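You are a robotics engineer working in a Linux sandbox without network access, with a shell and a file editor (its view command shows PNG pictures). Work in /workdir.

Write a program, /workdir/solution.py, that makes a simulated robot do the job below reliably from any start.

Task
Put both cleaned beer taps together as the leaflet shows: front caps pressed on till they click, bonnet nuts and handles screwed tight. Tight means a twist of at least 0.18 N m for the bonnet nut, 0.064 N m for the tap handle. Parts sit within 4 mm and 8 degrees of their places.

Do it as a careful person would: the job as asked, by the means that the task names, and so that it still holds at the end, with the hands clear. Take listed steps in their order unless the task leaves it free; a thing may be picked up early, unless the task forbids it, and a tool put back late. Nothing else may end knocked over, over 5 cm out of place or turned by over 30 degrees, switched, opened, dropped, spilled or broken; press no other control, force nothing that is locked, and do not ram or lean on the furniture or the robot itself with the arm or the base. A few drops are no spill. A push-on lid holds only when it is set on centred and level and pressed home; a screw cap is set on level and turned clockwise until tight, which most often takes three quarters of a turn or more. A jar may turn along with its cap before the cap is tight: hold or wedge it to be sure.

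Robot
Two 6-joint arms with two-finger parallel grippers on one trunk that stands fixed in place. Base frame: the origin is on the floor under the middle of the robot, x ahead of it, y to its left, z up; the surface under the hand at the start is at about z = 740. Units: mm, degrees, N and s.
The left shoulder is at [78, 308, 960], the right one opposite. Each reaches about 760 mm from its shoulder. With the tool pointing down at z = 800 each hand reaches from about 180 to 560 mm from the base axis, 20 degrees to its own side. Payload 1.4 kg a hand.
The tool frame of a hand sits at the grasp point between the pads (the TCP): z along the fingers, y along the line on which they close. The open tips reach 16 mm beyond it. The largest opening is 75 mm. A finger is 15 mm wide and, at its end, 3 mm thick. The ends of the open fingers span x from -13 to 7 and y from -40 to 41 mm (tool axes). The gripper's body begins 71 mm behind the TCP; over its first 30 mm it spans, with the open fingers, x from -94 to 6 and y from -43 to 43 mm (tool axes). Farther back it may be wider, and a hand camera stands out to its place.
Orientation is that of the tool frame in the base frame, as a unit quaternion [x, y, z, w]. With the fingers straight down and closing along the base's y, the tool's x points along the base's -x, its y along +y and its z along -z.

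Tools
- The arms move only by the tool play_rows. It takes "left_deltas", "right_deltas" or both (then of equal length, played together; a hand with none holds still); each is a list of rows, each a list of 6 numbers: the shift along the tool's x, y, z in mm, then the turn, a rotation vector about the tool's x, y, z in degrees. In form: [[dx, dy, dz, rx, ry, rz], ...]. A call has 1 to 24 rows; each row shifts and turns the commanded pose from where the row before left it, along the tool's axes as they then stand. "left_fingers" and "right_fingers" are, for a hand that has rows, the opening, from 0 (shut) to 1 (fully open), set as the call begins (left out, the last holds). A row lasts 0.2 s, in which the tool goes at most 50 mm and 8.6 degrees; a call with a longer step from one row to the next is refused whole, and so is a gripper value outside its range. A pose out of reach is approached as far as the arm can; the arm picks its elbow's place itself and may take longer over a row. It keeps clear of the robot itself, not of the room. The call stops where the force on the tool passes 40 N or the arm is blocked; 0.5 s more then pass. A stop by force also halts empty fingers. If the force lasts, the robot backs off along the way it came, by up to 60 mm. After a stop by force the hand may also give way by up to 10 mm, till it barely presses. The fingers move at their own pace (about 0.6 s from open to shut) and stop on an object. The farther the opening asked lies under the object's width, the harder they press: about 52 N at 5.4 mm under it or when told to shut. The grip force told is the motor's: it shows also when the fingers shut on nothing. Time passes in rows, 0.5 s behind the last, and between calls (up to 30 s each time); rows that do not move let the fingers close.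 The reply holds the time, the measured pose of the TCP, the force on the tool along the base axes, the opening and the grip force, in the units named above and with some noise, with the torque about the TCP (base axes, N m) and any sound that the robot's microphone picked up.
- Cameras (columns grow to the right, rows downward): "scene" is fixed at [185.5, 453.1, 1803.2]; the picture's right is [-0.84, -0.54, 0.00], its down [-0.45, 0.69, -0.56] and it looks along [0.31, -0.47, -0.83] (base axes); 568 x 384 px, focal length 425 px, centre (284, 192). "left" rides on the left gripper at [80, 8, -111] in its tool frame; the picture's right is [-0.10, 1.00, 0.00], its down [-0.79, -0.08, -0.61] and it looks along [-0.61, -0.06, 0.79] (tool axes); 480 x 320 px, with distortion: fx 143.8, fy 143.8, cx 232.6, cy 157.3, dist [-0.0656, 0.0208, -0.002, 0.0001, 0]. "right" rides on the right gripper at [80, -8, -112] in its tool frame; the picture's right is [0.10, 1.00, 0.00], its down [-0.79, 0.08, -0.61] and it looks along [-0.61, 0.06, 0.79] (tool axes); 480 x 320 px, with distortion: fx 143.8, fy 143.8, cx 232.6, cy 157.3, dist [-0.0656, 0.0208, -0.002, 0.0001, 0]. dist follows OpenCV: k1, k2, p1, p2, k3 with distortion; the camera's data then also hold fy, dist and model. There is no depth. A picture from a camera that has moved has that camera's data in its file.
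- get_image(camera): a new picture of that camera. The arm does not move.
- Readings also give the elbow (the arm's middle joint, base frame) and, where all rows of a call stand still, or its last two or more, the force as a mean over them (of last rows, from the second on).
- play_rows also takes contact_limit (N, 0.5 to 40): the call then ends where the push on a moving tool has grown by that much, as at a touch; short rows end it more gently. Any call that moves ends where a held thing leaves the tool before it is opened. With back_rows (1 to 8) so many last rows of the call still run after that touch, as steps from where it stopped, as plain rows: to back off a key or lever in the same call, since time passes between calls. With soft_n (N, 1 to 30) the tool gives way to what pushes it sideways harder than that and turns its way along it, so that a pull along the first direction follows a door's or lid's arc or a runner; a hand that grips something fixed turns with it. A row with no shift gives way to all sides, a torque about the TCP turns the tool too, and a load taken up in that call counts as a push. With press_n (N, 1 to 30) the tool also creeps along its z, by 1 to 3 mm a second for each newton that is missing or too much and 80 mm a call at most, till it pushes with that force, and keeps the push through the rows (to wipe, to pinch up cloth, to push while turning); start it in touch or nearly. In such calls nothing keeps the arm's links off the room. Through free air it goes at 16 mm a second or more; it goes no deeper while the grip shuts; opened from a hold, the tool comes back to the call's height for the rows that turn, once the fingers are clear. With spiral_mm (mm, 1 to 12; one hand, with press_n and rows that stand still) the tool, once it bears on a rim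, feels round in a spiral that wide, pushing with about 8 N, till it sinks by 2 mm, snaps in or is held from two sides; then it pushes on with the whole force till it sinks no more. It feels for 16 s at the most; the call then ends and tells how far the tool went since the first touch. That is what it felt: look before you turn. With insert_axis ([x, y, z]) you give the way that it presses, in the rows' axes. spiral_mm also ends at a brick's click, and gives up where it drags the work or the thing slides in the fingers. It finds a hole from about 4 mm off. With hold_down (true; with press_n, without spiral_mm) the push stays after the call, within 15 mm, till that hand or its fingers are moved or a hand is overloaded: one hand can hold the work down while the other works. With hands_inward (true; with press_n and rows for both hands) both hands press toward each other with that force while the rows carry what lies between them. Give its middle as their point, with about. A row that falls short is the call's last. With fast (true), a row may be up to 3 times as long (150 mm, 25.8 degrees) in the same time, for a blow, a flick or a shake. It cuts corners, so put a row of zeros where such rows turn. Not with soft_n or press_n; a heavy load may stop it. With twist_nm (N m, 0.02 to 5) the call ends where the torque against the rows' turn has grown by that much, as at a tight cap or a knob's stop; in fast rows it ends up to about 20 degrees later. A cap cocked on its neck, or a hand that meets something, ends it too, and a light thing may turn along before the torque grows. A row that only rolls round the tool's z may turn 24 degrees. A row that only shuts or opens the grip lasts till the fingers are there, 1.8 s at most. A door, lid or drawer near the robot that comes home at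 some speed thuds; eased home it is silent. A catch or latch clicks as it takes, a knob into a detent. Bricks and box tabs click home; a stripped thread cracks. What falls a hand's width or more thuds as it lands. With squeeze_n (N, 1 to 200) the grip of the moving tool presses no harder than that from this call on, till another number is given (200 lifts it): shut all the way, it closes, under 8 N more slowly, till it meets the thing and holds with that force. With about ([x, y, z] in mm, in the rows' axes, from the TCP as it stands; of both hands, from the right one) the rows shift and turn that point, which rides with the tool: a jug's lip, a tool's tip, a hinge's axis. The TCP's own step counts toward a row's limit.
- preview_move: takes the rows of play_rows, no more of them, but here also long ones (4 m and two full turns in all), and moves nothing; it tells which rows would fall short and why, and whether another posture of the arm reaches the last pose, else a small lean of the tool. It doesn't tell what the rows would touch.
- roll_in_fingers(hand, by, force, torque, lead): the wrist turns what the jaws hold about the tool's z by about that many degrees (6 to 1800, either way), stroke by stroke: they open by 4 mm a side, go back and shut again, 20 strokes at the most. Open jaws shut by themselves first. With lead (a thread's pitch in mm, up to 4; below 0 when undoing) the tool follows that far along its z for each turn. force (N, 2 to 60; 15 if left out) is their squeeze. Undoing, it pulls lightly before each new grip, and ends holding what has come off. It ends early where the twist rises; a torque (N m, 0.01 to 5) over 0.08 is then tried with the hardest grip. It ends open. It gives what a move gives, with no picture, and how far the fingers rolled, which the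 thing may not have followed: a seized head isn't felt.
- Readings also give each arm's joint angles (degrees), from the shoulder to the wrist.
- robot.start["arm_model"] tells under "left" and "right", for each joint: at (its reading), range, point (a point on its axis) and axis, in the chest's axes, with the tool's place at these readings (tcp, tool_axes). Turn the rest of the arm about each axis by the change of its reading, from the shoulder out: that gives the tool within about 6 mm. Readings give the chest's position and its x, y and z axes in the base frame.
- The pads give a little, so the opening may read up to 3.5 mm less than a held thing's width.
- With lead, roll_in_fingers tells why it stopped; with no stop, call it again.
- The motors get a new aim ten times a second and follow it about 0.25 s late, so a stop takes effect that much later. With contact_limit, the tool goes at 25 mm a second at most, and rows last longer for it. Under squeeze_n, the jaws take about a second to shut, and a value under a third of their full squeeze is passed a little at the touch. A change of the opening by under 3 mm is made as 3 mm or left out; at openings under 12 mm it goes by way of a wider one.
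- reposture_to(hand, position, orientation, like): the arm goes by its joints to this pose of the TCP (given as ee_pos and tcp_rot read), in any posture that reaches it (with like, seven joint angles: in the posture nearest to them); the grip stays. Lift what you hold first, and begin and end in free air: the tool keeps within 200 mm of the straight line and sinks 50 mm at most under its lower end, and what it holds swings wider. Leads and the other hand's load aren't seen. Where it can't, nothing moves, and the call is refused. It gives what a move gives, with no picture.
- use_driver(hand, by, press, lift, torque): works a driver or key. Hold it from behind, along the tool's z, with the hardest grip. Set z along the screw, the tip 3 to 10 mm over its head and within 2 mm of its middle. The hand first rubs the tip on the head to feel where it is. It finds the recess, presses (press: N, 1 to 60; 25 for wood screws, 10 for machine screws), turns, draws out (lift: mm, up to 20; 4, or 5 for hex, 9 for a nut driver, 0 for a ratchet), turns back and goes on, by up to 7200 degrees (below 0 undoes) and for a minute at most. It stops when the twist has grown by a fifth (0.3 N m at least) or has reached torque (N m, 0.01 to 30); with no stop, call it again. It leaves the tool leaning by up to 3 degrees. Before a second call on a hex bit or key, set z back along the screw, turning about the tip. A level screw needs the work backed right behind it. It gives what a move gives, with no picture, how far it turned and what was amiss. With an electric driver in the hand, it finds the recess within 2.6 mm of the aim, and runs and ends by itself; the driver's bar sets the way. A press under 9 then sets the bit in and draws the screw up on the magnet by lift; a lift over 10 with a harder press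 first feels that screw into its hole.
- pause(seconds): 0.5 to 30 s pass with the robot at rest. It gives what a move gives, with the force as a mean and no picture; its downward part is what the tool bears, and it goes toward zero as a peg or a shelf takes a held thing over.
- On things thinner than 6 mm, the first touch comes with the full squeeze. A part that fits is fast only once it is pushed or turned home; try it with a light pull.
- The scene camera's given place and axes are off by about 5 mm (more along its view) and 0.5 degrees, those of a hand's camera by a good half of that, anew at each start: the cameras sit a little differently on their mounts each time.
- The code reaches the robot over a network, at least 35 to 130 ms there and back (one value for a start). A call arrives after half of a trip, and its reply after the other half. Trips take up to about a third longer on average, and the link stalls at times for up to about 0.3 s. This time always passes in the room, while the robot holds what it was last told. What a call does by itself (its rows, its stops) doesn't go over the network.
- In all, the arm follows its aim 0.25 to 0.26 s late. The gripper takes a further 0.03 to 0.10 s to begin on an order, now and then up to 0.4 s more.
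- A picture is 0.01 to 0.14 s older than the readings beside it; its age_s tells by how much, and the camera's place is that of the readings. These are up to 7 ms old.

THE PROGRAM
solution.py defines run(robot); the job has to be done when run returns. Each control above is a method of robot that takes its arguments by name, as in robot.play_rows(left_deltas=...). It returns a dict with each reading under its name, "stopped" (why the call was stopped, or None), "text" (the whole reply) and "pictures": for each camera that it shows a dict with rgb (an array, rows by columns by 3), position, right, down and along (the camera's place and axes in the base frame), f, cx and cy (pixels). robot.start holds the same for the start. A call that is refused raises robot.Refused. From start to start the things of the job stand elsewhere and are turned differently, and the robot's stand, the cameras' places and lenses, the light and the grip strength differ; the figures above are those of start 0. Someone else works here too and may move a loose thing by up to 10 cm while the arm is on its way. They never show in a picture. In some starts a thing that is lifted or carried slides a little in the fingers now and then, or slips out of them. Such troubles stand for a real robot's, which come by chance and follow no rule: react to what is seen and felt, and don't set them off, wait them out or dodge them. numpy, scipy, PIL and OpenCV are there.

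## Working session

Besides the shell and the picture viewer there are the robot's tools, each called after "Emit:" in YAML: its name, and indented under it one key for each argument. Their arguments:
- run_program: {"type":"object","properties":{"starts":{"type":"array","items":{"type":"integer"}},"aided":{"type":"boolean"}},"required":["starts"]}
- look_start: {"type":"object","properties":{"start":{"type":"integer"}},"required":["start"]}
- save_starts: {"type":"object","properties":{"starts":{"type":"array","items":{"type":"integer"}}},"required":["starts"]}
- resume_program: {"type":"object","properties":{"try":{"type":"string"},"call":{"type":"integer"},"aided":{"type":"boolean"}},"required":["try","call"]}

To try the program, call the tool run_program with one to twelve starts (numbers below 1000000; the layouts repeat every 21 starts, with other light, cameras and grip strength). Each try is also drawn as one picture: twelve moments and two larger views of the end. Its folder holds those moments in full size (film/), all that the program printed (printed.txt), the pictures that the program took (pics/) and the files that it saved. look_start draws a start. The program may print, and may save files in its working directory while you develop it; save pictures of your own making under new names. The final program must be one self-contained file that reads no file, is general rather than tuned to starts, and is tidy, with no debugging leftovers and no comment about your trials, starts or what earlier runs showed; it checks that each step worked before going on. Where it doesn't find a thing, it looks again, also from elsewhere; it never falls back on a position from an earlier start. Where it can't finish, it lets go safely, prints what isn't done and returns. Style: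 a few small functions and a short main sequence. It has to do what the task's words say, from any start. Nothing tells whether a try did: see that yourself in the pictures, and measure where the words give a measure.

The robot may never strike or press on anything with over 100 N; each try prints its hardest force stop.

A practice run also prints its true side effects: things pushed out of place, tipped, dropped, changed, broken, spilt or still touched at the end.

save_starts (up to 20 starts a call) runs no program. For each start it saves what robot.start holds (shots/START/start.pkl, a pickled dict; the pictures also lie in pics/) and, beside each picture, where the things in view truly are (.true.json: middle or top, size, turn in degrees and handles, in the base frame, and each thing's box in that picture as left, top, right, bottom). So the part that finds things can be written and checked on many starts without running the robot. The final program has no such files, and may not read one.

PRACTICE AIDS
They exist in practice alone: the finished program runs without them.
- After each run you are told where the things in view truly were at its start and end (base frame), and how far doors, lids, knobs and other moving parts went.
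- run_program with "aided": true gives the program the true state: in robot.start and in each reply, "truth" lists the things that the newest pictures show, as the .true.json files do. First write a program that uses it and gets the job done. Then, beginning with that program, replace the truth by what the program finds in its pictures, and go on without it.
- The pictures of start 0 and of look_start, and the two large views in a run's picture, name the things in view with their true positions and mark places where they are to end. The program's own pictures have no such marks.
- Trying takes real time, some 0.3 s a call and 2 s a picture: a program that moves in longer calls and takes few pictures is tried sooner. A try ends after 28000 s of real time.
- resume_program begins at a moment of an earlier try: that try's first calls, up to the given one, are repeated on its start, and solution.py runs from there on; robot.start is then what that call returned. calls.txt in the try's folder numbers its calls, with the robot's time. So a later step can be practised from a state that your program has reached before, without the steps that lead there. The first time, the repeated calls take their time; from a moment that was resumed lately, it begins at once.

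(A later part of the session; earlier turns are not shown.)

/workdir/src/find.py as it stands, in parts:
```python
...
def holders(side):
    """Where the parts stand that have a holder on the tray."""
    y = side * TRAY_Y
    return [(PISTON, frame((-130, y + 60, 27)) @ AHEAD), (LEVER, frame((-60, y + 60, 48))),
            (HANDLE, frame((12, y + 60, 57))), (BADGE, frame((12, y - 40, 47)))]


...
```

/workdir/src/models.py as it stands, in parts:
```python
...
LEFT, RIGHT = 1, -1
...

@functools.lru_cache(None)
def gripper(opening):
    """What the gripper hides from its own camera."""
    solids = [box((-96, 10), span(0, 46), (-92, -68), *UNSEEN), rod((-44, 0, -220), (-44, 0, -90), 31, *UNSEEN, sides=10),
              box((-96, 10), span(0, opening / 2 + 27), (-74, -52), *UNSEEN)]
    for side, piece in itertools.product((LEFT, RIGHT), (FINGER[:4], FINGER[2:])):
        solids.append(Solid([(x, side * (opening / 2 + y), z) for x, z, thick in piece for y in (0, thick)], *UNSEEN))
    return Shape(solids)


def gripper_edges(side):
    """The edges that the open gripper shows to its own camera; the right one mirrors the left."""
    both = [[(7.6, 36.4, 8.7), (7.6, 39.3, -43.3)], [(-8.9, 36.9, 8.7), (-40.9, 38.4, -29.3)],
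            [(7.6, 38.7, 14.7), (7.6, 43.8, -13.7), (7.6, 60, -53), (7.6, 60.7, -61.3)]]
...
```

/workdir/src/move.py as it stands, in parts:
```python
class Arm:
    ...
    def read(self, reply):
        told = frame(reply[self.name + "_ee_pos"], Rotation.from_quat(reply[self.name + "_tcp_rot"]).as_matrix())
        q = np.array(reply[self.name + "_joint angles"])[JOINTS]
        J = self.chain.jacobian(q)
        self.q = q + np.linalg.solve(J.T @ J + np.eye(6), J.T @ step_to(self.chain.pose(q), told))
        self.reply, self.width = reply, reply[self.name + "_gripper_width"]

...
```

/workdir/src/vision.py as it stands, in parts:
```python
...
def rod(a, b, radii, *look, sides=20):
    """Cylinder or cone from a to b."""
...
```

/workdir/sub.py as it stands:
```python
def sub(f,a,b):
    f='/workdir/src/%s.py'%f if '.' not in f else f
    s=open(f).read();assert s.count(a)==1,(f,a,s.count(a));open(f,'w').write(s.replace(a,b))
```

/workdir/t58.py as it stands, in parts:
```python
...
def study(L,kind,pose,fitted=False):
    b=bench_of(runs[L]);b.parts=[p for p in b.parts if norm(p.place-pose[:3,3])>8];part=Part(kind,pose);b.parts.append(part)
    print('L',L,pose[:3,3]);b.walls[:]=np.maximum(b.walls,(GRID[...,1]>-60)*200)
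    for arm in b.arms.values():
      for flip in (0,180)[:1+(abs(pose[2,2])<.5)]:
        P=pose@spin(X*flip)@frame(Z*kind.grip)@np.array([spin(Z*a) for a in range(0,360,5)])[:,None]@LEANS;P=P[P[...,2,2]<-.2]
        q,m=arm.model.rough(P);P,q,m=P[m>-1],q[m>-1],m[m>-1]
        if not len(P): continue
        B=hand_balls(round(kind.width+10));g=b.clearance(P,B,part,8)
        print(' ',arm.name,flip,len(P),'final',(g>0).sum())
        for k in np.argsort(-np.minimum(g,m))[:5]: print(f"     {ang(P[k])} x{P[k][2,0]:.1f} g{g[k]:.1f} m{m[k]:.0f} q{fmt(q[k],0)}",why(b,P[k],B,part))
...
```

View /workdir/pics/a.png

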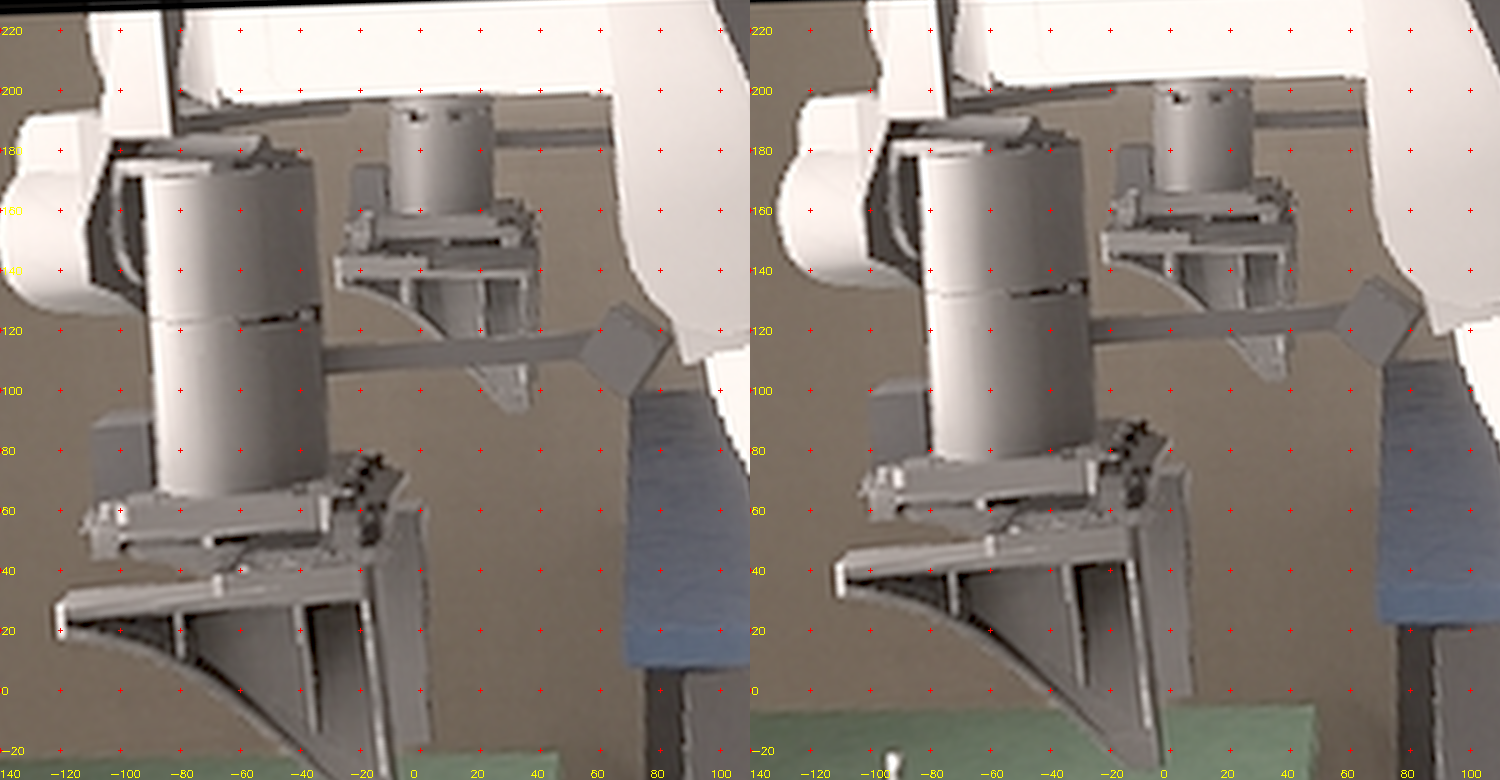

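```bash
cd /workdir; cp -r src old/src6
python3 - <<'E'
from sub import sub
s=open('src/models.py').read();i=s.index('@functools.lru_cache(None)\ndef hand_balls')
s=s[:i]+'''@functools.lru_cache(None)
def hand_balls(side, opening):
    """Balls (x, y, z, radius) that cover the hand: fingers, slide, motor, and the camera on its rod."""
    finger = [(x, 1, 15, 1) for x in (6, 1.5, -2.5)] + [(x, 1.5, 8, 2) for x in (5, -1, -8)] + [(x, 2, 0, 3) for x in (4, -5, -14)]
    finger += [(x, 3, -10, 4) for x in (3, -10, -22)] + [(x, 4.5, -22, 6) for x in (2, -15, -31)]
    finger += [(x, 7, -37, 9) for x in (-1, -22, -42)] + [(x, 11, -57, 12) for x in range(-2, -90, -20)]
    balls = [(x, way * (opening / 2 + y), z, r) for x, y, z, r in finger for way in (1, -1)]
    balls += [(x, y, -80, 12) for x in range(-4, -90, -20) for y in (-33, -11, 11, 33) if x in (-4, -84) or abs(y) > 20]
    balls += [(-44, 0, z, r) for z, r in ((-105, 31), (-130, 31), (-160, 36), (-195, 46))]
    return np.array(balls + [(x, side * 5, -120, 9) for x in range(-5, 70, 16)] + [(86, side * 8, -120, 17)], float)


'''
open('src/models.py','w').write(s)
E
sed -i 's/hand_balls(round(kind.width+10))/hand_balls(arm.side,round(kind.width+10))/' t58.py; export OMP_NUM_THREADS=1 OPENBLAS_NUM_THREADS=1; python3 t58.py | cut -c1-210
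```

```text
L 3 [34.  86.  11.5]
  left 0 557 final 0
     y45p40r0 x0.6 g-3.6 m13 q[40 72 58 47 130 -96] station-4[-4 -11 -80 12]@[-17 51 79] table-0[-82 24 -57 12]@[-24 -6 12]
     y40p40r0 x0.6 g-4.5 m12 q[40 67 68 37 129 -103] station-5[-4 -11 -80 12]@[-20 55 79] table-0[-82 24 -57 12]@[-32 -1 12]
     y35p40r0 x0.6 g-4.6 m6 q[40 63 76 29 128 -109] station-5[-4 -11 -80 12]@[-22 60 79] table-0[-82 24 -57 12]@[-39 6 12]
     y-80p35r0 x0.6 g-6.1 m0 q[11 60 80 26 58 115] station-6[2 -18 -22 6]@[48 106 40]
     y-80p40r0 x0.6 g-6.6 m0 q[10 61 82 22 53 115] station-7[-82 -24 -57 12]@[39 195 12] table-0[-82 24 -57 12]@[-8 186 12]
  right 0 203 final 0
     y-20p45r0 x0.7 g-9.5 m0 q[52 85 33 44 132 -115] table-10[-82 24 -57 12]@[-73 99 2] station-0[6 -14 15 1]@[46 96 14]
     y-20p60r0 x-0.9 g-11.6 m6 q[49 77 43 28 144 53] table-12[86 -8 -120 17]@[-114 131 5] station-11[-62 -24 -57 12]@[2 72 102]
     y-20p55r0 x-0.8 g-13.8 m2 q[48 80 35 37 139 55] station-14[-62 -24 -57 12]@[9 70 104]
     y50p60r0 x-0.9 g-14.1 m29 q[35 59 89 -27 77 -8] station-14[-82 -24 -57 12]@[42 59 119] table-12[86 -8 -120 17]@[-59 -37 5]
     y-15p60r0 x-0.9 g-14.2 m12 q[49 72 55 15 141 45] station-14[-62 -24 -57 12]@[3 69 102] table-12[86 -8 -120 17]@[-117 118 5]
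L 4 [139.  28.   6.]
  left 0 185 final 1
     y-60p40r0 x-0.6 g0.2 m0 q[16 79 32 37 64 -36] table0[6 16 15 1]@[153 36 1] station1[59 5 -120 9]@[80 141 71]
     y-70p50r0 x-0.8 g-1.4 m4 q[12 77 40 29 50 -45] station-1[-44 0 -160 36]@[105 122 152] table0[6 16 15 1]@[155 32 1]
     y-65p45r0 x-0.7 g-3.7 m4 q[14 77 39 32 57 -41] station-4[-44 0 -160 36]@[102 107 160] table0[6 16 15 1]@[154 34 1]
     y-60p45r0 x-0.7 g-3.7 m8 q[15 73 47 25 60 -35] station-4[-44 0 -160 36]@[95 104 160] table0[6 16 15 1]@[153 35 1]
     y-55p45r0 x-0.7 g-4.7 m10 q[15 71 53 19 63 -30] station-5[43 5 -120 9]@[74 130 71] table0[6 16 15 1]@[153 37 1]
  right 0 66 final 0
     y50p55r0 x-0.8 g-21.2 m-0 q[30 85 32 11 73 -12] station-21[-44 0 -160 36]@[67 -58 143] table-4[86 -8 -120 17]@[46 -95 13]
     y45p55r0 x-0.8 g-24.3 m2 q[30 82 36 7 78 -9] station-24[-44 0 -130 31]@[77 -34 126] table-4[86 -8 -120 17]@[35 -87 13]
     y60p60r0 x-0.9 g-28.9 m1 q[27 85 33 6 61 -18] station-29[-44 0 -160 36]@[77 -79 132] table-17[86 -8 -120 17]@[69 -110 -0]
     y40p55r0 x-0.8 g-29.5 m4 q[31 81 39 5 83 -5] station-29[-44 0 -130 31]@[72 -29 126] table-4[86 -8 -120 17]@[26 -77 13]
     y50p60r0 x-0.9 g-31.5 m7 q[29 80 45 -3 71 -11] station-32[-44 0 -160 36]@[59 -67 132] table-17[86 -8 -120 17]@[46 -95 -0]
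L 9 [  47. -192.    8.]
  right 0 717 final 0
     y102p25r5 x-0.4 g-4.5 m5 q[-1 71 43 72 65 -92] tap handle[12 -240 56]-5[-4 33 -80 12]@[22 -223 93] station-4[-82 -24 -57 12]@[78 -141 100] table-2[6 -14 15 1]@[60 -191 -1]
     y71p27r-10 x-0.4 g-5.1 m23 q[-1 53 79 38 65 -92] station-5[-82 -24 -57 12]@[53 -142 106] tap handle[12 -240 56]-4[-4 11 -80 12]@[22 -223 88] table-3[6 14 15 1]@[35 -191 -2]
     y33p29r-25 x-0.2 g-5.3 m27 q[3 44 103 8 76 -88] table-5[6 14 15 1]@[37 -192 -4] station-3[-82 -24 -57 12]@[32 -126 95]
     y1p30r-30 x-0.0 g-5.4 m33 q[10 44 106 -1 95 -82] station-5[-62 -24 -57 12]@[34 -126 77] table-5[6 14 15 1]@[38 -194 -4]
     y11p30r-30 x-0.1 g-5.6 m31 q[8 43 108 -2 89 -84] table-6[6 14 15 1]@[38 -194 -5] station-3[-62 -24 -57 12]@[31 -132 82]
  right 180 718 final 0
     y104p21r5 x-0.3 g-4.1 m6 q[1 71 43 71 70 -90] station-4[-82 -24 -57 12]@[78 -139 96] tap handle[12 -240 56]-3[-4 33 -80 12]@[22 -221 96] table-2[6 -14 15 1]@[60 -197 -1]
     y33p29r-25 x-0.2 g-5.3 m27 q[3 44 103 8 76 -88] table-5[6 14 15 1]@[37 -198 -4] station-4[4 15 0 3]@[30 -201 9]
     y1p30r-30 x-0.0 g-5.5 m32 q[9 44 107 -1 94 -83] station-6[-62 -24 -57 12]@[34 -132 77] table-5[6 14 15 1]@[38 -200 -4]
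     y11p30r-30 x-0.1 g-5.6 m30 q[7 43 108 -2 88 -85] table-6[6 14 15 1]@[38 -200 -5] station-3[-62 -24 -57 12]@[31 -138 82]
     y42p32r-25 x-0.3 g-5.6 m25 q[0 44 103 8 70 -90] table-6[6 14 15 1]@[38 -198 -5] station-4[4 15 0 3]@[30 -201 8] tap handle[12 -240 56]-4[-4 -11 -80 12]@[21 -221 90]
L 19 [-27.  11.   8.]
  left 0 382 final 0
     y0p50r0 x-0.8 g-0.7 m39 q[42 45 109 -16 121 30] table-1[6 14 15 1]@[-29 25 0] station1[-82 24 -57 12]@[-27 35 114]
     y0p45r0 x-0.7 g-1.2 m36 q[41 45 105 -7 118 32] station-1[-62 24 -57 12]@[-32 35 99] table-1[6 14 15 1]@[-29 25 0]
     y13p21r5 x-0.3 g-1.5 m18 q[37 59 68 40 106 34] table-2[6 -14 15 1]@[-33 -2 -1] station-1[-44 33 -80 12]@[-18 35 110]
     y11p25r5 x-0.4 g-1.7 m22 q[38 55 76 31 109 34] table-2[6 -14 15 1]@[-32 -2 -1] station-1[-44 33 -80 12]@[-27 35 110]
     y4p50r5 x-0.8 g-1.9 m37 q[43 47 106 -11 125 29] table-2[6 -14 15 1]@[-29 -2 -1]
  left 180 374 final 0
     y-0p50r-0 x-0.8 g-0.7 m38 q[42 46 108 -15 121 30] table-1[6 14 15 1]@[-23 25 0] station1[-62 24 -57 12]@[-34 35 99]
     y11p25r5 x-0.4 g-1.7 m21 q[37 56 74 32 109 33] table-2[6 -14 15 1]@[-26 -2 -1] station-1[-44 33 -80 12]@[-21 35 110]
     y4p50r5 x-0.8 g-1.9 m36 q[43 47 104 -11 124 28] table-2[6 -14 15 1]@[-23 -2 -1]
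     y9p30r5 x-0.5 g-1.9 m25 q[38 53 82 24 112 33] table-2[6 -14 15 1]@[-25 -2 -1] station-1[-44 33 -80 12]@[-30 35 110]
     y5p45r5 x-0.7 g-2.0 m34 q[42 48 99 -2 121 30] table-2[6 -14 15 1]@[-23 -2 -1]
  right 0 377 final 0
     y0p50r0 x-0.8 g-0.7 m34 q[46 49 100 -9 123 34] table-1[6 14 15 1]@[-29 25 0] station1[-82 24 -57 12]@[-27 35 114]
     y0p45r0 x-0.7 g-1.2 m32 q[45 50 95 -0 120 35] station-1[-62 24 -57 12]@[-32 35 99] table-1[6 14 15 1]@[-29 25 0]
     y13p21r5 x-0.3 g-1.5 m19 q[37 58 69 34 98 37] table-2[6 -14 15 1]@[-33 -2 -1] station-1[-44 33 -80 12]@[-18 35 110]
     y11p25r5 x-0.4 g-1.7 m22 q[39 55 77 26 102 37] table-2[6 -14 15 1]@[-32 -2 -1] station-1[-44 33 -80 12]@[-27 35 110]
     y4p50r5 x-0.8 g-1.9 m36 q[45 48 103 -14 120 35] table-2[6 -14 15 1]@[-29 -2 -1]
  right 180 371 final 0
     y-0p50r-0 x-0.8 g-0.7 m33 q[45 50 98 -8 123 33] table-1[6 14 15 1]@[-23 25 0] station1[-62 24 -57 12]@[-34 35 99]
     y11p25r5 x-0.4 g-1.7 m21 q[38 56 75 26 102 37] table-2[6 -14 15 1]@[-26 -2 -1] station-1[-44 33 -80 12]@[-21 35 110]
     y4p50r5 x-0.8 g-1.9 m35 q[44 49 102 -13 120 35] table-2[6 -14 15 1]@[-23 -2 -1]
     y9p30r5 x-0.5 g-1.9 m25 q[39 53 82 18 105 37] table-2[6 -14 15 1]@[-25 -2 -1] station-1[-44 33 -80 12]@[-30 35 110]
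     y5p45r5 x-0.7 g-2.0 m33 q[43 49 98 -5 116 36] table-2[6 -14 15 1]@[-23 -2 -1]
```

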